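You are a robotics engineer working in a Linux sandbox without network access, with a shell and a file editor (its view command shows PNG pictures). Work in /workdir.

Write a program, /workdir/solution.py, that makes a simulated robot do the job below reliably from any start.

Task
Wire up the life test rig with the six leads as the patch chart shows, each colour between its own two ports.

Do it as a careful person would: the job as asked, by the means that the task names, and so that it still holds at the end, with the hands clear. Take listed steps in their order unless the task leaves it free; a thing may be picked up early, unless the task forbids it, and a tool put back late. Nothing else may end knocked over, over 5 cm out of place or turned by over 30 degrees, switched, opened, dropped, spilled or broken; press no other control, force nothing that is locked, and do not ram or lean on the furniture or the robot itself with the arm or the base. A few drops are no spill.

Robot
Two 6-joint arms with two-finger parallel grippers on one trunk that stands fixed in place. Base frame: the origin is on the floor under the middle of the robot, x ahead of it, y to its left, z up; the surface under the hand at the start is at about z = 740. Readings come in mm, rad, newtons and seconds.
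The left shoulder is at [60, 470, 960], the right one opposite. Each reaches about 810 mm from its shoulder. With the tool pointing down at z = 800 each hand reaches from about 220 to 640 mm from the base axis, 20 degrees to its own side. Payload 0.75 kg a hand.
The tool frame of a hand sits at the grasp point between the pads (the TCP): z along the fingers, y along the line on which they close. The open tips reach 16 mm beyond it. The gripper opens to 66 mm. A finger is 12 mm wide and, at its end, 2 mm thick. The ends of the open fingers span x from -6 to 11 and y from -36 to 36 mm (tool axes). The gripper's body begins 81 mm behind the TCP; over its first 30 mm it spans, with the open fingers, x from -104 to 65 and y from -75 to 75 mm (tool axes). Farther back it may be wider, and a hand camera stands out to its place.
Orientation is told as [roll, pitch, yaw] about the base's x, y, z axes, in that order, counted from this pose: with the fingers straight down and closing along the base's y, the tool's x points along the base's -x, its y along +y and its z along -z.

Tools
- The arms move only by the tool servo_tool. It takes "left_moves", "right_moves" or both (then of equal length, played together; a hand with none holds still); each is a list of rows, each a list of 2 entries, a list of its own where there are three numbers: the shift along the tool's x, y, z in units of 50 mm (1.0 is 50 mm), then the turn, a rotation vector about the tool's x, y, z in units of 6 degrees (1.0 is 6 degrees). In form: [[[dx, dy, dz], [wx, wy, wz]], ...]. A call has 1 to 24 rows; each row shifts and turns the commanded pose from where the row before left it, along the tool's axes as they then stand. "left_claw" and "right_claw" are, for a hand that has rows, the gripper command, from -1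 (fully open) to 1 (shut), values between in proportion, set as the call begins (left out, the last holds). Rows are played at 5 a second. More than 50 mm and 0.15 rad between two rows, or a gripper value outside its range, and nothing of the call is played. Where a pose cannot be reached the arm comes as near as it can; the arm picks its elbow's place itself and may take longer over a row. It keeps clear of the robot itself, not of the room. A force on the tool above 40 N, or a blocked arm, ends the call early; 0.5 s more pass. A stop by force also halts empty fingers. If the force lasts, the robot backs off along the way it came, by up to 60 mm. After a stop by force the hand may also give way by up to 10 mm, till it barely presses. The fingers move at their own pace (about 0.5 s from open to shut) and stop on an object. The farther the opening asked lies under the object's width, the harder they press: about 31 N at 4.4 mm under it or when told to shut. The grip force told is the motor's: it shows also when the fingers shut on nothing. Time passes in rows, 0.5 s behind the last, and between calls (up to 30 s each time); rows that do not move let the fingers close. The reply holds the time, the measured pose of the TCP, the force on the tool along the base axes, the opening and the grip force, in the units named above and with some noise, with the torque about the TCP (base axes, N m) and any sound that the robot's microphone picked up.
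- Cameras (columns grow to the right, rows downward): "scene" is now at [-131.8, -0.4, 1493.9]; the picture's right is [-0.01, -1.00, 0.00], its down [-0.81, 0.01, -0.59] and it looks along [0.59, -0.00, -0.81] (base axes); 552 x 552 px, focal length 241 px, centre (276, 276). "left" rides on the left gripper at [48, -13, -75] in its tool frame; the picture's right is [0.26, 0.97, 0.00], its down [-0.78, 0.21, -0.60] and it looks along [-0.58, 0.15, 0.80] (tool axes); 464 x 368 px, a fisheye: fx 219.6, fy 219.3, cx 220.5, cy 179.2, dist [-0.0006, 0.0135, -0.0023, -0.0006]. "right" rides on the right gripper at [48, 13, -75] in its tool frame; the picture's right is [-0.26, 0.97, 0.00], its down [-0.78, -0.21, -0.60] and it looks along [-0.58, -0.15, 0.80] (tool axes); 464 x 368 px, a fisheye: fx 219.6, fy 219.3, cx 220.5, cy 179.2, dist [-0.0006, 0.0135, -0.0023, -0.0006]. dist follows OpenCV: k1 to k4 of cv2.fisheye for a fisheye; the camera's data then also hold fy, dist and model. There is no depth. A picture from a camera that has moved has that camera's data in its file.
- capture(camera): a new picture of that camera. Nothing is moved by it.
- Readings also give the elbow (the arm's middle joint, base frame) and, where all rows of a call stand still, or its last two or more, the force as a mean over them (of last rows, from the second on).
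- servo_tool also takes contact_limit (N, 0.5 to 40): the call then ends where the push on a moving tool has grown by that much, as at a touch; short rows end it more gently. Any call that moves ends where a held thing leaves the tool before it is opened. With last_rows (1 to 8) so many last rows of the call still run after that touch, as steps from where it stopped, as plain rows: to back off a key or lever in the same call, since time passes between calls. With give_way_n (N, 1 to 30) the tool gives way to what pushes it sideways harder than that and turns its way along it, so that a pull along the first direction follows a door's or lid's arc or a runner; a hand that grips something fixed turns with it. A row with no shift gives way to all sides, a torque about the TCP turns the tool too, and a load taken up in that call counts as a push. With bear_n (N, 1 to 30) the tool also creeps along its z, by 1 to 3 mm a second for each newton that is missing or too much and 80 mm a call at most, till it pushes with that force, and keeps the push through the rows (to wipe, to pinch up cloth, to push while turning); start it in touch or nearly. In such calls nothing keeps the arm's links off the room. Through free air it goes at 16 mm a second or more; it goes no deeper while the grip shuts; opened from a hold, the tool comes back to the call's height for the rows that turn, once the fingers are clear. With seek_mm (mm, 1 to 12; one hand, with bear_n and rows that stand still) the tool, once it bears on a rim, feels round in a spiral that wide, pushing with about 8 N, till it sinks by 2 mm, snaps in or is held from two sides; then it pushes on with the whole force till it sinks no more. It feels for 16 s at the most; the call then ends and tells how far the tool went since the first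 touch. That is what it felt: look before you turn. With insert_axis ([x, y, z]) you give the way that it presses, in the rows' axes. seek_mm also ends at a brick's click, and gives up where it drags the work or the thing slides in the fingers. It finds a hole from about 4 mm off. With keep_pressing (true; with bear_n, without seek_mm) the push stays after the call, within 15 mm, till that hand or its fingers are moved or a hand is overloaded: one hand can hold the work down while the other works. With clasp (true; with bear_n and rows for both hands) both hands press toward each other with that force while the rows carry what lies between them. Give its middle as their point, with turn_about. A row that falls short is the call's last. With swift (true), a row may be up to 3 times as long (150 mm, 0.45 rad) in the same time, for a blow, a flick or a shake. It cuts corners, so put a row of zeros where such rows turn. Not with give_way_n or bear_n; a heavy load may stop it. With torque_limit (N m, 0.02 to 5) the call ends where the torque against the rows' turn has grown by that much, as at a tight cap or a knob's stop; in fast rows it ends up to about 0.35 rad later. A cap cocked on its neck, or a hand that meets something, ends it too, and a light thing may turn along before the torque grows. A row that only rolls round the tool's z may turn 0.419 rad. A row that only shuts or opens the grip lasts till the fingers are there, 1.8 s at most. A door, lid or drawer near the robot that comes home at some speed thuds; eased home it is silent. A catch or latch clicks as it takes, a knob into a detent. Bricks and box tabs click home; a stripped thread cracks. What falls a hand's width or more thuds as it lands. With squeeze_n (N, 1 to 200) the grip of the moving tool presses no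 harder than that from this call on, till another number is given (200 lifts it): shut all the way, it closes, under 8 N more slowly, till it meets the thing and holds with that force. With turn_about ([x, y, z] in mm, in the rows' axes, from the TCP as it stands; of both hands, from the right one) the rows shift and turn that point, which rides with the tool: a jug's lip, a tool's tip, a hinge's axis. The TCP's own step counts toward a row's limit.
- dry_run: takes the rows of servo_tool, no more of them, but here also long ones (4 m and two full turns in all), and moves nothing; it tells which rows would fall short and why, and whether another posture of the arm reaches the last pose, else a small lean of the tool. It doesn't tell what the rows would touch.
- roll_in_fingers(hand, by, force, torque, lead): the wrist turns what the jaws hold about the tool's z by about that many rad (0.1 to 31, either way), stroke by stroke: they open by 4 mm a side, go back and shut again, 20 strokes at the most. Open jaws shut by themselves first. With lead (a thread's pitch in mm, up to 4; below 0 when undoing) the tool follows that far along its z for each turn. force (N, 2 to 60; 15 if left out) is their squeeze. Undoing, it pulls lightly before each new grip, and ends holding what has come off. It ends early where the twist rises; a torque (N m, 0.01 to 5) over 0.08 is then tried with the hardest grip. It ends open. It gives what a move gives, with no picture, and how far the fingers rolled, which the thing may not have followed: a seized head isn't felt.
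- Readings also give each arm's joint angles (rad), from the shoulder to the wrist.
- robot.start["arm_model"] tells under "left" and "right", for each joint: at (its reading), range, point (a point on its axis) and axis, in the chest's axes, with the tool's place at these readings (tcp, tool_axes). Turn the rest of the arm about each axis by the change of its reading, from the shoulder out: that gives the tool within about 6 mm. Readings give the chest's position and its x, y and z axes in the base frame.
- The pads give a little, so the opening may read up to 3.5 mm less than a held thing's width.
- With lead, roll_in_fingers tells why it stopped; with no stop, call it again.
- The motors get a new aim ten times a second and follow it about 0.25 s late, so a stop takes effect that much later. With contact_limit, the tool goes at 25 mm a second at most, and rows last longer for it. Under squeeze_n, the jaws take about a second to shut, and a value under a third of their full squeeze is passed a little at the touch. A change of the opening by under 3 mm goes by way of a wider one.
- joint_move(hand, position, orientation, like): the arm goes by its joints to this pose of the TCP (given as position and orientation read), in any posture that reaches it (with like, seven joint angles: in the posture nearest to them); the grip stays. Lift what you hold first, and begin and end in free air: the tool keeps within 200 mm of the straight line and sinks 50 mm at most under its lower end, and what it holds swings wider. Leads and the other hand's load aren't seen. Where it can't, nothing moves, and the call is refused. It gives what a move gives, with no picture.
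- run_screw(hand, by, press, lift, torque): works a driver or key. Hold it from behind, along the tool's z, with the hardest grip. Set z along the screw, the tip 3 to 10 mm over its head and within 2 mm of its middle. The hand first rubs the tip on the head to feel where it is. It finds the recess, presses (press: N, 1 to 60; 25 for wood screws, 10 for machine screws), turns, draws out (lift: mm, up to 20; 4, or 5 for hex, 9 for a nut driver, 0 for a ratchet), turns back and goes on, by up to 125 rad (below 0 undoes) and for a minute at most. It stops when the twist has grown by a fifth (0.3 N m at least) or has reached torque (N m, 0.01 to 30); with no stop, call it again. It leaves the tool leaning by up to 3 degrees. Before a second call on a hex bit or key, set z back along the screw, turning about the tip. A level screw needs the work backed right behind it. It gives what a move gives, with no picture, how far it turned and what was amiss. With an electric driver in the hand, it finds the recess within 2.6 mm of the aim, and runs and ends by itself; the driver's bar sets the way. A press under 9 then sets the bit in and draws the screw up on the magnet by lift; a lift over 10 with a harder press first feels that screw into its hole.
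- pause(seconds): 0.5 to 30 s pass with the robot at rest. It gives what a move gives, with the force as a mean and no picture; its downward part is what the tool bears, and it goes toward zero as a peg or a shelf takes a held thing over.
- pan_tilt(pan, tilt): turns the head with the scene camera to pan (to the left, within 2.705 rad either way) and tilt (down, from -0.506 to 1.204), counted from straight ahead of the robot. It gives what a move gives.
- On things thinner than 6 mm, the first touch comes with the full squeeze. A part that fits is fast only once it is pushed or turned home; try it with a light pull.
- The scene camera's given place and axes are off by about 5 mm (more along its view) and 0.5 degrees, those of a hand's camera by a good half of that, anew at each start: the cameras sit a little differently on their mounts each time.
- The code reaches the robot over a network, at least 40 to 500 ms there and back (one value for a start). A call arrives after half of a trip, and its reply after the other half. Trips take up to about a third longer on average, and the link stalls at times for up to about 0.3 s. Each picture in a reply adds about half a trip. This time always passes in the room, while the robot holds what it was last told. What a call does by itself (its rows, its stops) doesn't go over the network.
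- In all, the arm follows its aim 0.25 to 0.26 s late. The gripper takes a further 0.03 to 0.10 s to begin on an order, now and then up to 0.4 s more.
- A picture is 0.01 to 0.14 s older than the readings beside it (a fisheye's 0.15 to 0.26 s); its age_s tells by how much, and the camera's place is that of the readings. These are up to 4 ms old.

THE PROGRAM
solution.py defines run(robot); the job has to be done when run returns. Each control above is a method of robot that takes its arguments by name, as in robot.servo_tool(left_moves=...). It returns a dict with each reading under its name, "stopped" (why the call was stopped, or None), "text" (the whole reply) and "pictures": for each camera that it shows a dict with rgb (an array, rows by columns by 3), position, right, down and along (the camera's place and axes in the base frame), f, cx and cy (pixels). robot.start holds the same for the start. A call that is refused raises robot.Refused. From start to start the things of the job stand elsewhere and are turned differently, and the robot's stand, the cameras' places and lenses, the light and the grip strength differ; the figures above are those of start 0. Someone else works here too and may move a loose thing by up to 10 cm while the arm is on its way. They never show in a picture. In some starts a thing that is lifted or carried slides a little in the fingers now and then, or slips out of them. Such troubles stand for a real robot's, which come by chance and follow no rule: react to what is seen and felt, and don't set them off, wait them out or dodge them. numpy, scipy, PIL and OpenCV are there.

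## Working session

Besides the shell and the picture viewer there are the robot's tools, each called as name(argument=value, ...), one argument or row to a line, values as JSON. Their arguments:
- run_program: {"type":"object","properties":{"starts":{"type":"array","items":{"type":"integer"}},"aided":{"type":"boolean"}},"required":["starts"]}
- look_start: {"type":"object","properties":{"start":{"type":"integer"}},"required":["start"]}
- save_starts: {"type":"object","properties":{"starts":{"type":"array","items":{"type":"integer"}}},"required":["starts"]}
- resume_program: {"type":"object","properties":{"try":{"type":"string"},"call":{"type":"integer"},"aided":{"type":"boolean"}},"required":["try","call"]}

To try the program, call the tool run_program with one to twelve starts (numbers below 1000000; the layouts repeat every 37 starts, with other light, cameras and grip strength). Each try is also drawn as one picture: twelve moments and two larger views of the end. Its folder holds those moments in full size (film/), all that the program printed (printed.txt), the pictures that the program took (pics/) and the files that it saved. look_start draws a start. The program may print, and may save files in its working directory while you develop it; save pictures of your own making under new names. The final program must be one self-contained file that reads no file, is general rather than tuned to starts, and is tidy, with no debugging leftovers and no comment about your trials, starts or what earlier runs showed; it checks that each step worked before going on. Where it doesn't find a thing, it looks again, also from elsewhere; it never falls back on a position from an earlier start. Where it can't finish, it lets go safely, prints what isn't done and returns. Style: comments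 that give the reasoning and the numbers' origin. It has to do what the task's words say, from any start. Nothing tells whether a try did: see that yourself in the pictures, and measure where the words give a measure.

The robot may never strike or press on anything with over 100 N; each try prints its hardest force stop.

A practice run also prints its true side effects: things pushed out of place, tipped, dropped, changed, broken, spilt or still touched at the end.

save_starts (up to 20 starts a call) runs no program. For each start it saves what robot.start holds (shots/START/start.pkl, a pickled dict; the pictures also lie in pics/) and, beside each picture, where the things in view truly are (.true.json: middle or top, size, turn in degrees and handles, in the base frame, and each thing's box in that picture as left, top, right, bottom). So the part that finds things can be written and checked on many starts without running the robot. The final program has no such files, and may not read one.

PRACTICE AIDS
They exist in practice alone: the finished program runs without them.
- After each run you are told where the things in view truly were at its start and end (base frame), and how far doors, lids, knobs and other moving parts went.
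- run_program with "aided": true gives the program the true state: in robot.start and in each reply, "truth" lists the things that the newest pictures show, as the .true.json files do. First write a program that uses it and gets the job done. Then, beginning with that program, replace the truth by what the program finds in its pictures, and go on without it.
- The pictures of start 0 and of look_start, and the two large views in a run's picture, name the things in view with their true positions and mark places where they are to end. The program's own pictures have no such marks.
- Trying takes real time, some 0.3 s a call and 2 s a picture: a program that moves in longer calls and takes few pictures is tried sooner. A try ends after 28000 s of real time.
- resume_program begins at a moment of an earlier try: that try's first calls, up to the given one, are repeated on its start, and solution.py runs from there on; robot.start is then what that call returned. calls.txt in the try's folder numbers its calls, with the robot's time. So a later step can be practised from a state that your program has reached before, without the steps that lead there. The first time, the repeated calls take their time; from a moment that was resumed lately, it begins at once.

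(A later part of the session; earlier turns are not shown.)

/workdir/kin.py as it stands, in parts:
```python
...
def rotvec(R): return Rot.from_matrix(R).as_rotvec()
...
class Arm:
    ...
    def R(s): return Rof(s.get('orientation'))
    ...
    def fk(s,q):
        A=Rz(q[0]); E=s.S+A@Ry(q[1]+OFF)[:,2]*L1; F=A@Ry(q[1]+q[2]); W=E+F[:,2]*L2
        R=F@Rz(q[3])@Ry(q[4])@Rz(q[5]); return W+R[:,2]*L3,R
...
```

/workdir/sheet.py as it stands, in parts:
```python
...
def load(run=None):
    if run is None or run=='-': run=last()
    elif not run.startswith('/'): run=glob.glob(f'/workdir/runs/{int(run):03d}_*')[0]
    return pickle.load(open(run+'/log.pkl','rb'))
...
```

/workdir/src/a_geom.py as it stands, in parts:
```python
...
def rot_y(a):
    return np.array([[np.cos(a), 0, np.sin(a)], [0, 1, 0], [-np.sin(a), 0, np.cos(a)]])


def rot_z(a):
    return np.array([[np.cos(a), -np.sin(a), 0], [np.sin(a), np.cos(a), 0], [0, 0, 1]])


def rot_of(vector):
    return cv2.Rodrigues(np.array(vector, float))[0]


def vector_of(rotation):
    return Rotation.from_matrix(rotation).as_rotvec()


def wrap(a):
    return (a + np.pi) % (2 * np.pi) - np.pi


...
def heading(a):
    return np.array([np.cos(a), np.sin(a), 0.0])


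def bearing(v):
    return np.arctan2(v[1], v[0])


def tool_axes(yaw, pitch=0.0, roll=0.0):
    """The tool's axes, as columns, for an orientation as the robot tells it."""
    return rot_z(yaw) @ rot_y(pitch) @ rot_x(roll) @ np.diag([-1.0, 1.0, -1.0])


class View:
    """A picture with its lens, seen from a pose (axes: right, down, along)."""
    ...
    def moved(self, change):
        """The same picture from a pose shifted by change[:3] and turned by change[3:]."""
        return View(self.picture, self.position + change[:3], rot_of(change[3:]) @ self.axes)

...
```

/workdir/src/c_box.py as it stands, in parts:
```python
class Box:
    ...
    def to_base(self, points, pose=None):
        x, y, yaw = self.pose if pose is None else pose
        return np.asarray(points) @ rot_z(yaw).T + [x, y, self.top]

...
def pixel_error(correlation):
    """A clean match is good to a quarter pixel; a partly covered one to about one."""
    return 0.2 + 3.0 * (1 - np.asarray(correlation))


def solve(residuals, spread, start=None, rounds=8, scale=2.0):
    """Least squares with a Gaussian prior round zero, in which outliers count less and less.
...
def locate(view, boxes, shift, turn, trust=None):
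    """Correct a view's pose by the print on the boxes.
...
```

View /workdir/v/a.png

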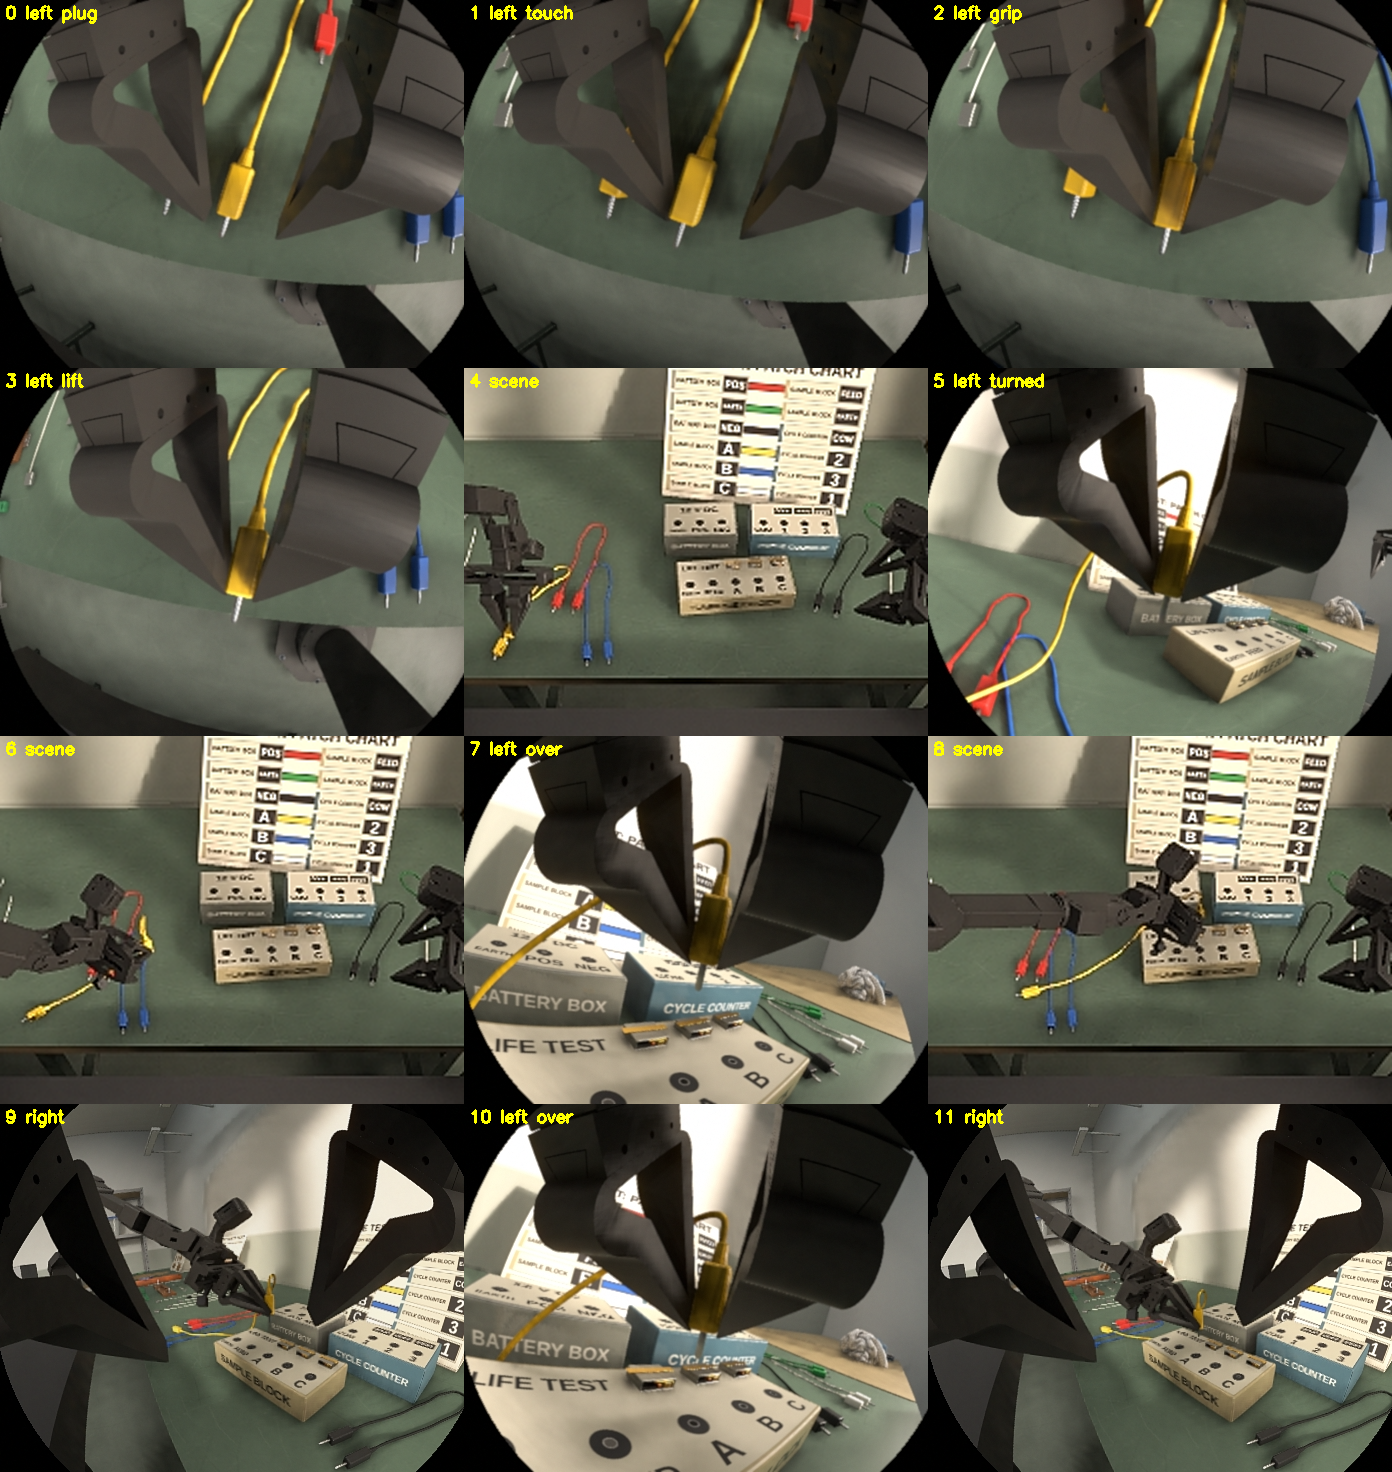

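```bash
cd /workdir && python3 -c "
from kin import *
import glob
np.set_printoptions(precision=2,suppress=True,linewidth=160)
class X: pass
E={'left':[],'right':[]}
for run in ['007_start0','007_start37','005_start1']:
    log,pics=pickle.load(open(f'runs/{run}/log.pkl','rb'))
    for n,k,r in log:
        if 'left_position' in r:
            x=X(); x.last=r
            for h in E:
                a=Arm(x,h); p,R=a.fk(a.q); E[h].append(np.r_[a.p-p,1000*rotvec(a.R@R.T)])
for h in E: print(h,np.mean(E[h],0),np.std(E[h],0))
Z=[];C=[]
for s in range(25):
    st=pickle.load(open(f'shots/{s}/start.pkl','rb')); x=X(); x.last=st
    C.append(np.r_[st['chest position'],[Arm(x,h).p-Arm(x,h).fk(Arm(x,h).q)[0] for h in E][0],st['pictures']['scene']['position'],st['head pan, tilt'],st['left_position'],st['right_position']])
print(np.min(C,0));print(np.max(C,0))
print(st.keys()); print(st['arm_model']['left'])
print(json.load(open('shots/3/pics/000_scene.true.json'))if glob.glob('shots/3/pics/000_scene.true.json') else glob.glob('shots/3/pics/*'))
" | cut -c1-900; python3 - <<'E'
import pickle
log,pics=pickle.load(open('/workdir/runs/006_start0/log.pkl','rb'))
print(log[3][2]['text'])
print(log[3][2].keys())
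E
```

```text
left [-0.21  0.16  0.12 -0.28 -0.73  0.65] [0.3  0.27 0.39 0.94 1.12 0.99]
right [-0.32 -0.21 -0.08  0.15 -0.52 -0.71] [0.27 0.23 0.41 0.92 1.05 1.07]
[  -0.3    -0.2   959.9    -0.66   -0.39   -0.58 -144.9   -11.6  1481.     -0.17    0.76  260.7    46.1   965.5   276.   -401.9   966.  ]
[   0.2     0.2   960.2     0.43    0.71    0.78 -122.9    16.6  1508.3     0.24    1.13  388.4   294.7  1091.2   479.    -62.3  1096.3 ]
dict_keys(['stopped', 'text', 'clock', 'left_position', 'left_orientation', 'left_ft_force', 'left_ft_torque', 'left_opening', 'left_grasp_force', 'left_joint angles', 'left_elbow', 'right_position', 'right_orientation', 'right_ft_force', 'right_ft_torque', 'right_opening', 'right_grasp_force', 'right_joint angles', 'right_elbow', 'chest position', 'chest axes', 'head pan, tilt', 'pictures', 'arm_model'])
{'at': [0.91019, 0.32097, 0.0, 1.18333, 0.0, 1.65056, 0.90827], 'range': [[-3.05433, 3.05433], [-1.81514, 1.22173], [0.0, 0.0], [0.03491, 3.10669], [-3.05433, 3.05433], [-1.8326, 2.19911], [-3.05433, 3.05433]], 'point': [[60.0, 470.0, -48.0], [60.0, 470.0, 0.0], [60.0, 470.0, 0.0], [152.7, 350.7, 265.9], [275.2, 193.1, 279.2], [336.4, 114.3, 285.9], [335.6, 115.4, 181.1]], 'axis': [[0.0, 0.0, -1.0], [0.7896, 0.6136, 0.0], [0.0, 0.0, 0.0], [0.7896, 0.6136, 0.0], [-0.6123, 0.7879, -0.0665], [0.7896, 0.6136, -0.0001], [0.0081, -0.0103, 0.9999]], 'slides': [False, False, False, False, False, False, False], 'tcp': [334.9, 116.4, 86.1], 'tool_axes': [[-1.0, 0.001, 0.0073], [0.0011, 0.9999, 0.0103], [-0.0073, 0.0103, -0.9999]]}
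{'time_s': 0.0, 'things': [{'name': 'red lead', 'centre': [584.0, 478.0, 744.0], 'corners': [[661.0, 523.0, 742.0], [643.0, 544.0, 742.0], [486.0, 435.0, 746.0], [518.0, 403.0, 746.0]], 'top_z': 747.0, 'box': [180, 235, 201, 262]}, {'name': 'red plug', 'centre': [466.0, 420.0, 746.0], 'size': [13.0, 13.0, 54.0], 'yaw': -54.0, 'tilt': 90, 'foot_top_z': [740.0, 753.0]}, {'name': 'green lead', 'centre': [461.0, -328.0, 743.0], 'corners': [[551.0, -333.0, 742.0], [545.0, -307.0, 742.0], [355.0, -321.0, 746.0], [365.0, -358.0, 746.0]], 'top_z': 747.0, 'box': [359, 263, 380, 300]}, {'name': 'green plug', 'centre': [331.0, -328.0, 746.0], 'size': [13.0, 13.0, 54.0], 'yaw': -74.0, 'tilt': 90, 'foot_top_z': [740.0, 753.0], 'box': [370, 300, 377, 312]}, {'name': 'green plug', 'centre': [341.0, -364.0, 746.0], 'size': [13.0, 13.0, 54.0], 'yaw': -74.0, 'tilt': 90, 'foot_top_z': [740.0, 753.0], 'box'
clock: 16.3
left_position: [333.8, 324.6, 854.2]
left_orientation: [-0.012, -0.01, -0.194]
left_ft_force: [1.0, -1.3, 5.1]
left_ft_torque: [0.11, 0.19, 0.04]
left_opening: 66.1
left_grasp_force: 0.1
left_joint angles: [0.482, 0.082, 0.0, 2.22, 0.012, 0.827, 0.278]
left_elbow: [136.7, 431.0, 1254.9]
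right_position: [330.6, -249.7, 947.6]
right_orientation: [0.012, -0.78, 1.037]
right_ft_force: [8.2, 3.3, -2.3]
right_ft_torque: [0.03, 0.09, 0.18]
right_opening: 66.1
right_grasp_force: 0.1
right_joint angles: [0.454, -0.26, 0.0, 2.456, 1.031, 0.48, -1.419]
right_elbow: [42.8, -479.7, 1267.9]
left joints allow a turn about the tool's z of: [3.316, -2.793]
chest position: [0.0, -0.1, 959.9]
chest axes: [[1.0, 0.0, 0.0], [0.0, 1.0, 0.0], [0.0, 0.0, 1.0]]
head pan, tilt: [-0.007, 0.942]
dict_keys(['stopped', 'text', 'clock', 'left_position', 'left_orientation', 'left_ft_force', 'left_ft_torque', 'left_opening', 'left_grasp_force', 'left_joint angles', 'left_elbow', 'right_position', 'right_orientation', 'right_ft_force', 'right_ft_torque', 'right_opening', 'right_grasp_force', 'right_joint angles', 'right_elbow', "left joints allow a turn about the tool's z of", 'chest position', 'chest axes', 'head pan, tilt', 'truth'])
```

```bash
cd /workdir && cat > src/b_arm.py <<'E'
# ---------------------------------------------------------------------------
# The arms: turn, shoulder, elbow, then a roll-pitch-roll wrist. Link lengths
# and ranges are those of robot.start["arm_model"].
# ---------------------------------------------------------------------------
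UPPER_ARM, FOREARM, HAND = 305.9, 300.0, 199.7
CRANK = np.arctan2(60, 300)  # the elbow sits 60 mm off the upper arm's line
# The elbow is straight at 0.2 rad; near there its friction reads as a force that stops the arm.
LOWEST = np.array([-3.0, -1.75, 0.55, -3.0, -1.75, -2.95])
HIGHEST = np.array([3.0, 1.15, 3.0, 3.0, 2.1, 2.95])
# How far a joint's aim runs ahead of it when it turns backward and forward (friction and sag).
LEAD = np.array([[-3.5, -33, -9, -6, -6, -5], [3.5, 11, 9, 6, 6, 5]]) / 1000
# Spread of what the readings get wrong: six joint zeros, the shoulder's place, and the camera's
# place and turn on its mount.
ARM_SPREAD = np.r_[0.01, 0.02, 0.03, 0.08, 0.05, 0.05, [3.0] * 3, [3.0] * 3, [0.007] * 3]


def chain(q):
    """The TCP (from the shoulder), the tool's axes, and each joint's place and axis."""
    turn = rot_z(q[0])
    elbow = turn @ rot_y(q[1] + CRANK)[:, 2] * UPPER_ARM
    fore = turn @ rot_y(q[1] + q[2])
    wrist = elbow + fore[:, 2] * FOREARM
    rolled = fore @ rot_z(q[3])
    axes = rolled @ rot_y(q[4]) @ rot_z(q[5])
    places = np.array([np.zeros(3), np.zeros(3), elbow, wrist, wrist, wrist])
    spins = np.array([UP, turn[:, 1], turn[:, 1], fore[:, 2], rolled[:, 1], axes[:, 2]])
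    return wrist + axes[:, 2] * HAND, axes, places, spins


def postures(tcp, axes):
    """Both sets of joint angles that give a tool pose (from the shoulder); none if out of reach."""
    wrist = tcp - axes[:, 2] * HAND
    r = norm(wrist)
    if not 60 < r < UPPER_ARM + FOREARM - 1:
        return []
    lift = np.arccos((UPPER_ARM ** 2 + r * r - FOREARM ** 2) / (2 * UPPER_ARM * r))
    bend = np.arccos((r * r - UPPER_ARM ** 2 - FOREARM ** 2) / (2 * UPPER_ARM * FOREARM))
    q = [bearing(wrist), np.arccos(wrist[2] / r) - lift - CRANK, bend + CRANK]
    m = (rot_z(q[0]) @ rot_y(q[1] + q[2])).T @ axes
    roll, pitch, spin = bearing(m[:, 2]), np.arccos(np.clip(m[2, 2], -1, 1)), np.arctan2(m[2, 1], -m[2, 0])
    return [np.r_[q, roll, pitch, spin], np.r_[q, wrap(roll + np.pi), -pitch, wrap(spin + np.pi)]]


def in_range(q):
    return bool(np.all((q >= LOWEST) & (q <= HIGHEST)))


class Link:
    """The robot, with its newest readings."""

    def __init__(self, robot):
        self.robot, self.readings = robot, robot.start

    def call(self, name, **arguments):
        reply = getattr(self.robot, name)(**arguments)
        if "left_position" in reply:
            self.readings = reply
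        return reply

    def capture(self, camera):
        return self.call("capture", camera=camera)["pictures"][camera]


class Arm:
    """One arm. Joint angles are as read; poses are true ones, corrected by `error`."""

    def __init__(self, link, side):
        self.link, self.side = link, side
        self.sign = 1 if side == "right" else -1
        self.shoulder = np.add(link.readings["chest position"], link.readings["arm_model"][side]["point"][1])
        self.error = np.zeros(len(ARM_SPREAD))
        self.lead = LEAD.copy()
        self.update()
        self.aim = self.q.copy()

    def reading(self, name):
        return self.link.readings[f"{self.side}_{name}"]

    def update(self):
        """Take the joint angles from the readings, sharpened by the steadier reading of the pose."""
        j = self.reading("joint angles")
        q = np.array([self.sign * j[0], j[1], j[3], self.sign * j[4], j[5], self.sign * j[6]])
        roll, pitch, yaw = self.reading("orientation")
        tcp, axes, places, spins = chain(q)
        jac = np.c_[np.cross(spins, tcp - places), HAND * spins].T
        miss = np.r_[self.reading("position") - self.shoulder - tcp, HAND * vector_of(tool_axes(yaw, pitch, roll) @ axes.T)]
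        self.q = q + np.linalg.solve(jac.T @ jac + 50 ** 2 * np.eye(6), jac.T @ miss)

    def pose(self, q=None, error=None):
        error = self.error if error is None else error
        tcp, axes = chain((self.q if q is None else q) + error[:6])[:2]
        return self.shoulder + error[6:9] + tcp, axes

    def point(self, local, q=None):
        tcp, axes = self.pose(q)
        return tcp + np.asarray(local) @ axes.T

    def view(self, picture, q=None, error=None):
        """A picture of this hand's camera, from where the camera truly was."""
        q, error = self.q if q is None else q, self.error if error is None else error
        told, (told_tcp, told_axes), (tcp, axes) = View(picture), chain(q)[:2], self.pose(q, error)
        mount = (told.position - self.shoulder - told_tcp) @ told_axes + error[9:12]
        return View(picture, tcp + axes @ mount, axes @ rot_of(error[12:]) @ told_axes.T @ told.axes)

    def look(self):
        # A picture can be 0.26 s older than the readings, so the arm must have come to rest.
        self.play([self.aim])
        return self.view(self.link.capture(self.side))

    def joints_for(self, tcp, axes):
        """Joint angles for a tool pose, with the forearm rolled least; None if there are none."""
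        found = [q - self.error[:6] for q in postures(tcp - self.shoulder - self.error[6:9], axes)]
        return min((q for q in found if in_range(q)), key=lambda q: abs(q[3]), default=None)

    def bring(self, q, local, place, along=None, toward=None, ease=(1, 1, 1, 0, 0, 0)):
        """Change q little, so that a point of the tool gets to a place, and its line `along` points
        `toward`. `ease` tells how freely each joint may take part. Near the stretched wrist, where
        the plugs go in, this stays tame while a full pose would spin the forearm."""
        q, ease = np.array(q, float), np.array(ease, float)
        for _ in range(12):
            tcp, axes, places, spins = chain(q + self.error[:6])
            point = tcp + axes @ local
            jac, miss = np.cross(spins, point - places).T, place - self.shoulder - self.error[6:9] - point
            if along is not None:
                jac = np.r_[jac, 100 * np.cross(spins, axes @ along).T]
                miss = np.r_[miss, 100 * (toward - axes @ along)]
            jac = jac * ease
            step = ease * np.linalg.solve(jac.T @ jac + 9 * np.eye(6), jac.T @ miss)
            q += step * min(1, 0.3 / (np.abs(step).max() + 1e-9))
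            if np.abs(step).max() < 1e-4:
                break
        return q

    def way(self, start, goal, step=30.0):
        """Joint angles from start to goal: the wrist turns evenly while the TCP goes straight."""
        a, b = self.pose(start)[0], self.pose(goal)[0]
        count = int(max(norm(b - a) / step, norm(goal - start) / 0.14)) + 1
        while True:
            way = [self.bring(start + (goal - start) * t, np.zeros(3), a + (b - a) * t) for t in np.arange(1, count) / count]
            way = [q if q[2] > LOWEST[2] - 0.1 else start + (goal - start) * (i + 1) / count for i, q in enumerate(way)]
            rows = np.array(self.rows([start] + way + [goal]))
            # A row may shift by 1 unit (50 mm) and turn by 1.43 units (0.15 rad).
            if np.all(norm(rows, axis=2) < [0.95, 1.35]):
                return way + [goal]
            count += 1 + count // 5

    @staticmethod
    def rows(way):
        poses = [chain(q)[:2] for q in way]
        return [[list((p1 - p0) @ r0 / 50), list(vector_of(r0.T @ r1) / rad(6))]
                for (p0, r0), (p1, r1) in zip(poses, poses[1:])]

    def play(self, way, opening=None, **options):
        """Aim at these joint angles in turn. Gives why the arm was stopped, or None."""
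        if opening is not None:
            options[self.side + "_claw"] = 1 - opening / 33
        for first in range(0, len(way), 24):
            part = list(way[first:first + 24])
            stopped = self.link.call("servo_tool", **{self.side + "_moves": self.rows([self.aim] + part)}, **options)["stopped"]
            self.update()
            self.aim = self.q.copy() if stopped else part[-1]
            if stopped:
                return stopped
        return None

    def move(self, goal, step=30.0, **options):
        """Go to these joint angles, each joint aimed beyond its goal by what friction holds back."""
        change = goal - self.q
        side, joints = (change > 0).astype(int), np.arange(6)
        moving = np.abs(change) > 0.0006
        aim = np.where(moving, goal + self.lead[side, joints], self.aim)
        stopped = self.play(self.way(self.aim, aim, step), **options)
        if not stopped:
            seen = np.clip(self.aim - self.q, LEAD[side, joints] - 0.015, LEAD[side, joints] + 0.015)
            self.lead[side[moving], joints[moving]] = seen[moving]
        return stopped
E
cat > src/d_survey.py <<'E'
class Survey:
    """The boxes' poses and both arms' errors, fitted together to the print seen by the hands."""

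    def __init__(self, boxes, arms):
        self.boxes, self.arms, self.sights = boxes, arms, []
        self.first = np.array([b.pose for b in boxes])
        self.estimate = np.zeros(3 * len(boxes) + len(arms) * len(ARM_SPREAD))

    def add(self, arm, view, found):
        owners = np.array([self.boxes.index(f[0]) for f in found])
        own, pixels = np.array([f[1] for f in found]), np.array([f[2] for f in found])
        points = np.array([b.to_base(c) for b, c, _, _ in found])
        # Beyond the fitted errors a camera's pose scatters by about 1 mm and 0.3 degrees, which
        # moves all marks of one picture together.
        scatter = np.stack([(view.moved(d).pixels(points) - view.pixels(points)).ravel()
                            for d in np.diag([1.0] * 3 + [0.005] * 3)], -1)
        cov = np.diag(np.repeat(pixel_error([f[3] for f in found]), 2) ** 2) + scatter @ scatter.T
        self.sights.append((arm, arm.q.copy(), view.picture, owners, own, pixels, np.linalg.inv(np.linalg.cholesky(cov))))

    def split(self, x):
        return self.first + x[:self.first.size].reshape(-1, 3), x[self.first.size:].reshape(len(self.arms), -1)

    def misses(self, x):
        poses, errors = self.split(x)
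        rows = []
        for arm, q, picture, owners, own, pixels, whiten in self.sights:
            points = np.stack([b.to_base(own, p) for b, p in zip(self.boxes, poses)])[owners, np.arange(len(own))]
            seen = arm.view(picture, q, errors[self.arms.index(arm)]).pixels(points)
            rows.append((whiten @ (seen - pixels).ravel()).reshape(-1, 2))
        return np.concatenate(rows)

    def fit(self, rounds=8):
        # The head camera placed the boxes to about 10 mm and 3 degrees.
        spread = np.r_[np.tile([10, 10, 0.05], len(self.boxes)), np.tile(ARM_SPREAD, len(self.arms))]
        self.estimate = solve(self.misses, spread, self.estimate, rounds)[0]
        poses, errors = self.split(self.estimate)
        for box, pose in zip(self.boxes, poses):
            box.pose = pose
        for arm, error in zip(self.arms, errors):
            arm.error = error
E
cat > dev.py <<'E'
import sys,time,pickle,glob,os
for f in ['a_geom','b_arm','c_box','d_survey']:
    if f=='c_box': INK_SCALE=4
    exec(compile(open(f'/workdir/src/{f}.py').read(),f,'exec'))
np.set_printoptions(precision=2,suppress=True,linewidth=170)
PN={'sample':['EARTH','FEED','A','B','C'],'battery':['EARTH','POS','NEG'],'counter':['COM','1','2','3']}
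def mk(f='/workdir/tpl4.pkl'):
    T=pickle.load(open(f,'rb')); B=[]
    for n,o in T.items():
        b=Box(n,[o['D'],o['W'],o['H']],o['pitch'],o['row'],PN[n],o['ink']); b.pose=o['pose'].copy(); B.append(b)
    return B
class DevLink(Link):
    def __init__(s,robot):
        super().__init__(robot); s.log=[]; s.pics=[]; s.tag=''; s.f=open('log.txt','w')
    def say(s,*a): print(*a,file=s.f,flush=True)
    def call(s,name,**k):
        r=super().call(name,**k); s.log.append((name,k,{a:b for a,b in r.items() if a!='pictures'}))
        if 'left_position' in r:
            ex=[l for l in r['text'].split('\n') if not l.startswith(('left_','right_','chest','head','clock','left joints','right joints','stops so'))]
            for h in('left','right'):
                if h+'_moves' in k or k.get('hand')==h:
                    s.say(f"#{len(s.log)} [{r['clock']}] {h} n={len(k.get(h+'_moves',[]))}",{a:b for a,b in k.items() if 'moves' not in a} or '',r[h+'_position'],'F',r[h+'_ft_force'],'op',r[h+'_opening'],r['stopped'] or '',ex or '')
        if name=='capture':
            p=dict(r['pictures'][k['camera']]); p['tag']=s.tag; p['cam']=k['camera']; p['truth']=r.get('truth'); p['state']={a:b for a,b in s.readings.items() if a not in('pictures','truth','text')}
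            s.pics.append(p); s.say(f'#{len(s.log)} pic',len(s.pics)-1,k['camera'],s.tag)
        return r
    def dump(s): pickle.dump((s.log,s.pics),open('log.pkl','wb'))
    def __getstate__(s): return {}
E
cat > solution.py <<'E'
import sys; sys.path.insert(0,'/workdir')
from dev import *
def run(robot):
    link=DevLink(robot); L,R=Arm(link,'left'),Arm(link,'right'); B=mk(); S=Survey(B,[L,R]); say=link.say
    def go(A,p,axes,**k):
        q=A.joints_for(np.array(p,float),axes); A.move(q,**k); say('   err',A.pose()[0]-p,'q',A.q,'lead',(A.aim-A.q)*1000)
    try:
        for A,O in ((R,L),(L,R)):
            s=A.sign
            go(O,[250,400*s,980],tool_axes(0))
            for p,e in [([440,-80,890],[10,0]),([540,-130,890],[0,50]),([580,-100,900],[-45,35]),([440,-70,880],[-50,50])]:
                go(A,[p[0],p[1] if s==1 else -p[1]-110,p[2]],tool_axes(rad(e[1])*s,rad(e[0])))
                r=locate(A.look(),B,8,0.08)
                if r: S.add(A,r[0],r[1]); S.fit()
                say(r and len(r[1]),A.error*np.where(ARM_SPREAD<1,57.3,1))
        go(R,[330,-330,930],tool_axes(1.0,-0.6))
        say([b.pose for b in B])
        c=np.array([331,330,746.5]); yaw=rad(-101.7+90)
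        yaw=-0.2; d=-heading(yaw); ax=tool_axes(yaw,rad(37)); p=c-13*d; p[2]=756.4
        go(L,p+[0,0,140],ax,opening=33); go(L,p+[0,0,50],ax); link.tag='hover'; L.look()
        go(L,p+[0,0,12],ax); go(L,p+[0,0,6],ax); L.look()
        go(L,p+[0,0,-5],ax,step=4); link.tag='touch'; L.look(); L.lead=LEAD.copy()
        L.play([L.q+LEAD.mean(0)]); L.play([L.aim],opening=0); link.tag='grip'; V=L.look()
        tcp,axes=L.pose(); along=d@axes; tip=(c+27*d-tcp)@axes; say('tip',tip,'along',along,V.pixels(L.point(tip)))
        go(L,p+[0,0,120],ax); link.tag='lift'; L.look()
        port=B[0].port('A'); b=bearing(port-L.shoulder)
        q=L.bring(L.joints_for(port+[0,0,150],tool_axes(b,rad(-53))),tip,port+[0,0,80],along,-UP,[1,1,1,0.1,1,1]); say(q)
        L.move(q)
        for h in (25,10,5):
            L.move(L.bring(L.q,tip,port+[0,0,h],along,-UP,[1,1,1,0.1,1,1])); link.tag=f'h{h}'; V=L.look()
            r=locate(V,B,1.5,0.01); say('h',h,'tip',L.point(tip)-port,'lead',(L.aim-L.q)*1000,r and (len(r[1]),r[0].position-V.position,np.degrees(vector_of(r[0].axes@V.axes.T)),np.sqrt(np.diag(r[2]))))
        pickle.dump((L,R,B,tip,along),open('state.pkl','wb'))
    finally: link.dump()
E
```

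```text
(no output)
```

run_program(
  starts=[0],
)

```text
start 0: the program crashed; ended at 7 s after 4 calls; force stops 0; side effects: none; picture: runs/008_start0/film.png
truly, at the start (base frame, mm): red lead middle [570.0, 244.0, 743.0]; red plug middle [445.0, 282.0, 746.0], turned -98.0 degrees; red plug middle [443.0, 243.0, 747.0], turned -100.0 degrees; green lead middle [640.0, -418.0, 743.0]; green plug middle [516.0, -451.0, 747.0], turned -68.0 degrees; green plug middle [531.0, -486.0, 746.0], turned -67.0 degrees; black lead middle [549.0, -299.0, 743.0]; black plug middle [442.0, -224.0, 746.0], turned -110.0 degrees; black plug middle [430.0, -260.0, 746.0], turned -110.0 degrees; yellow lead middle [459.0, 324.0, 743.0]; yellow plug middle [338.0, 367.0, 746.0], turned -101.0 degrees; yellow plug middle [331.0, 330.0, 746.0], turned -101.0 degrees; blue lead middle [454.0, 206.0, 743.0]; blue plug middle [326.0, 209.0, 746.0], turned -79.0 degrees; blue plug middle [331.0, 171.0, 746.0], turned -80.0 degrees; white lead middle [537.0, -406.0, 743.0]
truly, at the end (base frame, mm): red lead middle [570.0, 244.0, 743.0]; red plug middle [445.0, 282.0, 746.0], turned -98.0 degrees; red plug middle [443.0, 243.0, 747.0], turned -100.0 degrees; green lead middle [640.0, -418.0, 743.0]; green plug middle [516.0, -451.0, 747.0], turned -68.0 degrees; green plug middle [531.0, -486.0, 746.0], turned -67.0 degrees; black lead middle [549.0, -299.0, 743.0]; black plug middle [442.0, -224.0, 746.0], turned -110.0 degrees; black plug middle [430.0, -260.0, 746.0], turned -110.0 degrees; yellow lead middle [459.0, 324.0, 743.0]; yellow plug middle [338.0, 367.0, 746.0], turned -101.0 degrees; yellow plug middle [331.0, 330.0, 746.0], turned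 -101.0 degrees; blue lead middle [454.0, 206.0, 743.0]; blue plug middle [326.0, 209.0, 746.0], turned -79.0 degrees; blue plug middle [331.0, 171.0, 746.0], turned -80.0 degrees; white lead middle [537.0, -406.0, 743.0]
Traceback (most recent call last):
  File "solution.py", line 12, in run
    go(A,[p[0],p[1] if s==1 else -p[1]-110,p[2]],tool_axes(rad(e[1])*s,rad(e[0])))
    ~~^^^^^^^^^^^^^^^^^^^^^^^^^^^^^^^^^^^^^^^^^^^^^^^^^^^^^^^^^^^^^^^^^^^^^^^^^^^^
  File "solution.py", line 6, in go
    q=A.joints_for(np.array(p,float),axes); A.move(q,**k); say('   err',A.pose()[0]-p,'q',A.q,'lead',(A.aim-A.q)*1000)
                                            ~~~~~~^^^^^^^
  File "b_arm", line 168, in move
TypeError: unsupported operand type(s) for -: 'NoneType' and 'float'
```

```bash
cd /workdir && sed -i 's/(\[540,-130,890\],\[0,50\])/([540,-140,880],[-15,50])/; s/(\[580,-100,900\],\[-45,35\])/([580,-100,900],[-50,35])/' solution.py && cat runs/008_start0/log.txt
```

```text
#1 [3.5] left n=14  [249.0, 401.1, 984.9] F [7.4, -3.2, 3.1] op 66.1  
   err [-0.97  1.12  4.91] q [-0.34 -0.52  2.31 -0.01  1.33 -0.34] lead [ -7.06  -7.32   8.08  13.29  -8.37 -12.5 ]
#2 [5.9] right n=9  [438.5, -79.6, 889.9] F [-18.5, -17.7, -3.1] op 66.1  
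   err [-1.5  0.4 -0.1] q [0.76 0.89 0.74 0.12 1.65 0.76] lead [ 1.94  5.89 -0.5   3.52 -5.31  2.93]
#3 [6.7] right n=1  [439.2, -78.8, 889.4] F [-18.7, -18.1, -2.2] op 66.1  
#4 pic 0 right 
23 [ 0.78  0.5   0.58 -7.3   1.12 -3.04 -0.9   1.55 -0.13  0.79  1.62  0.05  0.12 -0.05 -0.08]
```

run_program(
  starts=[0],
  aided=true,
)

```text
start 0: the program crashed; ended at 28 s after 14 calls; force stops 0; side effects: none; picture: runs/009_start0/film.png
truly, at the start (base frame, mm): red lead middle [570.0, 244.0, 743.0]; red plug middle [445.0, 282.0, 746.0], turned -98.0 degrees; red plug middle [443.0, 243.0, 747.0], turned -100.0 degrees; green lead middle [640.0, -418.0, 743.0]; green plug middle [516.0, -451.0, 747.0], turned -68.0 degrees; green plug middle [531.0, -486.0, 746.0], turned -67.0 degrees; black lead middle [549.0, -299.0, 743.0]; black plug middle [442.0, -224.0, 746.0], turned -110.0 degrees; black plug middle [430.0, -260.0, 746.0], turned -110.0 degrees; yellow lead middle [459.0, 324.0, 743.0]; yellow plug middle [338.0, 367.0, 746.0], turned -101.0 degrees; yellow plug middle [331.0, 330.0, 746.0], turned -101.0 degrees; blue lead middle [454.0, 206.0, 743.0]; blue plug middle [326.0, 209.0, 746.0], turned -79.0 degrees; blue plug middle [331.0, 171.0, 746.0], turned -80.0 degrees; white lead middle [537.0, -406.0, 743.0]
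truly, at the end (base frame, mm): red lead middle [570.0, 244.0, 743.0]; red plug middle [445.0, 282.0, 746.0], turned -98.0 degrees; red plug middle [443.0, 243.0, 747.0], turned -100.0 degrees; green lead middle [640.0, -418.0, 743.0]; green plug middle [516.0, -451.0, 747.0], turned -68.0 degrees; green plug middle [531.0, -486.0, 746.0], turned -67.0 degrees; black lead middle [549.0, -299.0, 743.0]; black plug middle [442.0, -224.0, 746.0], turned -110.0 degrees; black plug middle [430.0, -260.0, 746.0], turned -110.0 degrees; yellow lead middle [459.0, 324.0, 743.0]; yellow plug middle [338.0, 367.0, 746.0], turned -101.0 degrees; yellow plug middle [331.0, 330.0, 746.0], turned -101.0 degrees; blue lead middle [454.0, 206.0, 743.0]; blue plug middle [326.0, 209.0, 746.0], turned -79.0 degrees; blue plug middle [331.0, 171.0, 746.0], turned -80.0 degrees; white lead middle [537.0, -406.0, 743.0]
Traceback (most recent call last):
  File "solution.py", line 12, in run
    go(A,[p[0],p[1] if s==1 else -p[1]-110,p[2]],tool_axes(rad(e[1])*s,rad(e[0])))
    ~~^^^^^^^^^^^^^^^^^^^^^^^^^^^^^^^^^^^^^^^^^^^^^^^^^^^^^^^^^^^^^^^^^^^^^^^^^^^^
  File "solution.py", line 6, in go
    q=A.joints_for(np.array(p,float),axes); A.move(q,**k); say('   err',A.pose()[0]-p,'q',A.q,'lead',(A.aim-A.q)*1000)
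                                            ~~~~~~^^^^^^^
  File "b_arm", line 168, in move
TypeError: unsupported operand type(s) for -: 'NoneType' and 'float'
```

```bash
cd /workdir && python3 - <<'E'
s=open('solution.py').read()
s=s.replace("q=A.joints_for(np.array(p,float),axes); A.move","q=A.joints_for(np.array(p,float),axes)\n        if q is None: return say('skip',p)\n        A.move").replace("-p[1]-110","-p[1]-40")
open('solution.py','w').write(s)
E
```

```text
(no output)
```

run_program(
  starts=[0],
  aided=true,
)

```text
start 0: the program ran to its end; ended at 76 s after 54 calls; force stops 0; side effects: lt yellow lead b is still touched; lt yellow lead b does not stay where it was left; picture: runs/010_start0/film.png
truly, at the start (base frame, mm): red lead middle [570.0, 244.0, 743.0]; red plug middle [445.0, 282.0, 746.0], turned -98.0 degrees; red plug middle [443.0, 243.0, 747.0], turned -100.0 degrees; green lead middle [640.0, -418.0, 743.0]; green plug middle [516.0, -451.0, 747.0], turned -68.0 degrees; green plug middle [531.0, -486.0, 746.0], turned -67.0 degrees; black lead middle [549.0, -299.0, 743.0]; black plug middle [442.0, -224.0, 746.0], turned -110.0 degrees; black plug middle [430.0, -260.0, 746.0], turned -110.0 degrees; yellow lead middle [459.0, 324.0, 743.0]; yellow plug middle [338.0, 367.0, 746.0], turned -101.0 degrees; yellow plug middle [331.0, 330.0, 746.0], turned -101.0 degrees; blue lead middle [454.0, 206.0, 743.0]; blue plug middle [326.0, 209.0, 746.0], turned -79.0 degrees; blue plug middle [331.0, 171.0, 746.0], turned -80.0 degrees; white lead middle [537.0, -406.0, 743.0]
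truly, at the end (base frame, mm): red lead middle [570.0, 244.0, 743.0]; red plug middle [445.0, 282.0, 746.0], turned -98.0 degrees; red plug middle [443.0, 243.0, 747.0], turned -100.0 degrees; green lead middle [640.0, -418.0, 743.0]; green plug middle [516.0, -451.0, 747.0], turned -68.0 degrees; green plug middle [531.0, -486.0, 746.0], turned -67.0 degrees; black lead middle [549.0, -299.0, 743.0]; black plug middle [442.0, -224.0, 746.0], turned -110.0 degrees; black plug middle [430.0, -260.0, 746.0], turned -110.0 degrees; yellow lead middle [473.0, 45.0, 813.0]; yellow plug middle [400.0, 225.0, 748.0], turned 108.0 degrees; yellow plug middle [458.0, -68.0, 825.0], turned -145.0 degrees; blue lead middle [454.0, 203.0, 743.0]; blue plug middle [326.0, 207.0, 746.0], turned -89.0 degrees; blue plug middle [331.0, 171.0, 746.0], turned -80.0 degrees; white lead middle [537.0, -406.0, 743.0]
```

```bash
cd /workdir && cut -c1-230 runs/010_start0/log.txt; python3 sheet.py - 1 3 8:17
```

```text
#1 [3.5] left n=14  [249.0, 401.1, 984.9] F [7.4, -3.2, 3.1] op 66.1  
   err [-0.97  1.12  4.91] q [-0.34 -0.52  2.31 -0.01  1.33 -0.34] lead [ -7.06  -7.32   8.08  13.29  -8.37 -12.5 ]
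#2 [5.9] right n=9  [438.5, -79.6, 889.9] F [-18.5, -17.7, -3.1] op 66.1  
   err [-1.5  0.4 -0.1] q [0.76 0.89 0.74 0.12 1.65 0.76] lead [ 1.94  5.89 -0.5   3.52 -5.31  2.93]
#3 [6.7] right n=1  [439.2, -78.8, 889.4] F [-18.7, -18.1, -2.2] op 66.1  
#4 pic 0 right 
23 [ 0.78  0.5   0.58 -7.3   1.12 -3.04 -0.9   1.55 -0.13  0.79  1.62  0.05  0.12 -0.05 -0.08]
#5 [11.0] right n=10  [541.4, -124.9, 890.0] F [19.7, 11.1, -1.1] op 66.1  
   err [ 1.05  0.54 -2.97] q [ 0.56  0.72  1.08  0.21  1.06 -0.27] lead [ -3.81 -46.57  25.11   5.67 -16.35 -13.59]
#6 [11.8] right n=1  [541.5, -125.0, 890.2] F [16.9, 9.7, -0.6] op 66.1  
#7 pic 1 right 
26 [ 1.12  0.64 -0.38 -7.42  1.66 -2.23 -1.37  1.97 -0.3  -3.23 -0.99  2.71  0.22  0.21 -0.04]
#8 [15.9] right n=8  [586.8, -108.9, 910.7] F [15.6, 8.9, -3.8] op 66.1  
   err [-1.32 -1.73  1.35] q [0.59 0.59 1.47 0.13 0.17 0.04] lead [  3.97 -38.15  13.85 -21.75 -14.91  25.31]
#9 [16.7] right n=1  [586.7, -109.1, 910.4] F [15.7, 8.9, -3.3] op 66.1  
#10 pic 2 right 
11 [ 1.04  0.64 -0.42 -7.42  1.74 -3.13 -1.62  1.89  0.24 -4.32 -2.    3.49  0.17  0.13 -0.05]
#11 [21.5] right n=12  [444.5, -74.2, 891.0] F [8.8, 9.2, -8.2] op 66.1  
   err [-2.67  0.82  3.6 ] q [ 0.77  0.4   1.9  -0.97 -0.11  1.1 ] lead [  0.95 -27.42   7.04 -13.59 -10.69  13.58]
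#12 [22.2] right n=1  [444.0, -74.0, 891.0] F [8.9, 8.5, -7.0] op 66.1  
#13 pic 3 right 
14 [ 1.04  0.4  -0.07 -7.44  1.62 -3.1  -1.43  1.99 -0.35 -4.05 -1.83  3.29  0.19  0.1  -0.05]
#14 [27.4] right n=16  [251.7, -378.7, 984.9] F [9.1, 4.3, 1.3] op 66.1  
   err [1.63 1.58 1.46] q [ 0.32 -0.51  2.31  0.13  1.27  0.38] lead [-3.71 -9.13 -0.93  0.69 17.77  2.93]
skip [440, 40, 890]
#15 [28.2] left n=1  [248.3, 402.6, 984.1] F [4.0, -0.3, 0.7] op 66.1  
#16 pic 4 left 
None [0. 0. 0. 0. 0. 0. 0. 0. 0. 0. 0. 0. 0. 0. 0.]
#17 [32.3] left n=15  [538.7, 99.4, 879.7] F [-14.8, 12.3, -0.4] op 66.1  
   err [-1.22 -0.67 -0.28] q [-0.63  0.81  0.93 -0.08  1.14  0.24] lead [ -5.34  17.2  -22.84   7.44   3.13   0.21]
#18 [33.0] left n=1  [539.1, 99.0, 879.7] F [-13.0, 10.5, 1.2] op 66.1  
#19 pic 5 left 
20 [ 0.48  0.09 -0.28 -4.41 -0.8  -1.82  1.06  0.7  -0.04 -0.24  1.25 -0.01  0.07 -0.01 -0.05]
#20 [37.6] left n=9  [572.4, 60.9, 884.9] F [13.2, -11.7, -4.8] op 66.1  
   err [ -4.29   0.42 -13.08] q [-0.7   0.7   1.32  0.28  0.3  -0.21] lead [ -1.8  -32.9    6.37  26.64 -13.19 -17.11]
#21 [38.4] left n=1  [572.4, 60.8, 885.0] F [13.4, -11.3, -4.1] op 66.1  
#22 pic 6 left 
15 [ 0.48  0.18 -0.74 -4.28 -0.41 -1.94  1.16  0.71 -0.18  0.7   0.81  1.1   0.14 -0.   -0.05]
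#23 [42.7] left n=9  [434.3, 28.9, 879.9] F [9.9, -8.8, -5.8] op 66.1  
   err [ 2.42 -0.75  4.03] q [-0.86  0.48  1.76 -0.35  0.03  0.47] lead [ -3.13 -30.07  12.36 -89.55 -11.58  95.06]
#24 [43.5] left n=1  [434.0, 28.7, 880.0] F [10.0, -8.0, -5.7] op 66.1  
#25 pic 7 left 
21 [ 0.49  0.44 -1.17 -4.17 -0.23 -1.92  0.8   0.8  -0.57 -0.07  0.38  0.76  0.2  -0.05 -0.04]
#26 [49.5] right n=14  [347.9, -328.8, 948.1] F [0.0, -0.9, 5.4] op 66.1  
   err [ 3.98 -1.79  5.65] q [ 0.18 -0.32  2.47  0.86  0.63 -1.25] lead [ 6.82 17.23  4.09 -7.93 -8.61  3.62]
[array([471.02, -73.68,   0.06]), array([618.74,  -8.92,   0.01]), array([ 610.1 , -203.73,   -0.06])]
#27 [53.5] left n=17 {'left_claw': 0.0} [347.5, 335.6, 910.4] F [-10.7, 4.5, -0.1] op 33.0  
   err [ 6.58 -4.62 14.69] q [-0.41  0.37  1.7  -0.04  1.67 -0.14] lead [  1.58  12.82  -9.01  15.48  14.86 -11.29]
#28 [54.9] left n=4  [335.8, 335.3, 803.0] F [1.9, -1.7, 4.1] op 33.0  
   err [-4.01 -5.29 -3.87] q [-0.41  0.6   1.77 -0.07  1.44 -0.08] lead [ 3.87  7.79  7.12  8.22 -3.7  -4.6 ]
#29 [55.7] left n=1  [335.9, 335.2, 801.7] F [1.1, -1.7, 4.1] op 33.0  
#30 pic 8 left hover
#31 [56.8] left n=2  [342.5, 340.3, 770.5] F [-8.4, 2.7, 4.2] op 33.0  
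   err [2.62 0.   1.02] q [-0.4   0.68  1.75 -0.05  1.36 -0.09] lead [  0.96  10.39  -4.69  15.08  -2.41 -17.42]
#32 [57.6] left n=1  [339.8, 340.7, 764.5] F [2.8, -0.8, 4.3] op 33.0  
   err [-0.06  0.39  0.92] q [-0.4   0.69  1.76 -0.05  1.34 -0.1 ] lead [-3.36 16.6   1.44  6.97  2.53 -9.57]
#33 [58.4] left n=1  [339.5, 340.7, 764.1] F [2.3, -0.2, 2.9] op 33.0  
#34 pic 9 left hover
#35 [59.7] left n=3  [337.3, 339.5, 755.4] F [-11.9, 6.7, 13.3] op 33.3  
   err [-2.57 -0.82  2.69] q [-0.41  0.71  1.75 -0.05  1.34 -0.1 ] lead [ 0.92 23.09 -9.87  9.18 -5.69  1.44]
#36 [60.5] left n=1  [337.3, 339.5, 755.4] F [-12.3, 6.5, 13.2] op 33.3  
#37 pic 10 left touch
#38 [61.4] left n=1  [337.4, 337.1, 755.6] F [-1.8, 1.3, -2.1] op 32.9  
#39 [62.4] left n=1 {'left_claw': 1.0} [337.2, 336.2, 755.7] F [0.2, 0.1, -0.7] op 11.6  
#40 [63.1] left n=1  [337.3, 336.2, 755.7] F [1.1, -0.3, 0.3] op 11.6  
#41 pic 11 left grip
tip [25.63  4.69 29.65] along [0.79 0.   0.61] [245.82  94.35]
#42 [64.8] left n=5  [341.3, 338.7, 876.7] F [0.1, -1.1, -7.4] op 11.6  
   err [ 0.79 -1.73  0.53] q [-0.4   0.44  1.73 -0.05  1.62 -0.12] lead [  3.45 -30.9   -7.48  12.57   9.93 -10.78]
#43 [65.6] left n=1  [341.8, 338.8, 877.4] F [0.6, -1.2, -6.7] op 11.6  
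#44 pic 12 left lift
[-0.95  0.68  1.34  0.08  0.22  0.02]
#45 [69.8] left n=17  [445.8, -68.3, 899.6] F [-6.8, 11.5, 2.2] op 11.7  
#46 [71.0] left n=3  [443.5, -70.3, 846.7] F [0.7, -2.0, 4.0] op 11.6  
#47 [71.8] left n=1  [443.4, -69.9, 845.8] F [1.6, -2.3, 4.0] op 11.6  
#48 pic 13 left h25
h 25 tip [-0.91 -0.72 25.69] lead [ -3.08  13.08   3.36  32.06  -3.35 -30.72] (13, array([ 0.02, -0.58, -0.66]), array([-0.18, -0.08, -0.12]), array([0.11, 0.17, 0.24, 0.  , 0.  , 0.  ]))
#49 [73.2] left n=1  [444.5, -69.3, 830.2] F [-5.3, 6.6, 4.8] op 11.6  
#50 [74.0] left n=1  [444.9, -69.9, 830.8] F [-4.5, 5.2, 4.2] op 11.6  
#51 pic 14 left h10
h 10 tip [ 1.89  0.17 10.77] lead [  1.64  12.71  -3.15  63.2   -6.11 -58.66] (9, array([ 0.21, -0.35, -0.77]), array([-0.18, -0.05, -0.14]), array([0.15, 0.16, 0.26, 0.  , 0.  , 0.  ]))
#52 [75.3] left n=1  [444.9, -69.7, 825.2] F [-1.5, 0.1, 4.2] op 11.6  
#53 [76.1] left n=1  [444.6, -69.7, 824.6] F [0.2, -0.8, 2.9] op 11.6  
#54 pic 15 left h5
h 5 tip [1.89 0.55 4.56] lead [ -4.34  10.83   7.55  75.85  -7.14 -72.31] (8, array([ 0.02, -0.53, -0.68]), array([-0.16, -0.08, -0.13]), array([0.23, 0.16, 0.29, 0.  , 0.  , 0.  ]))
```

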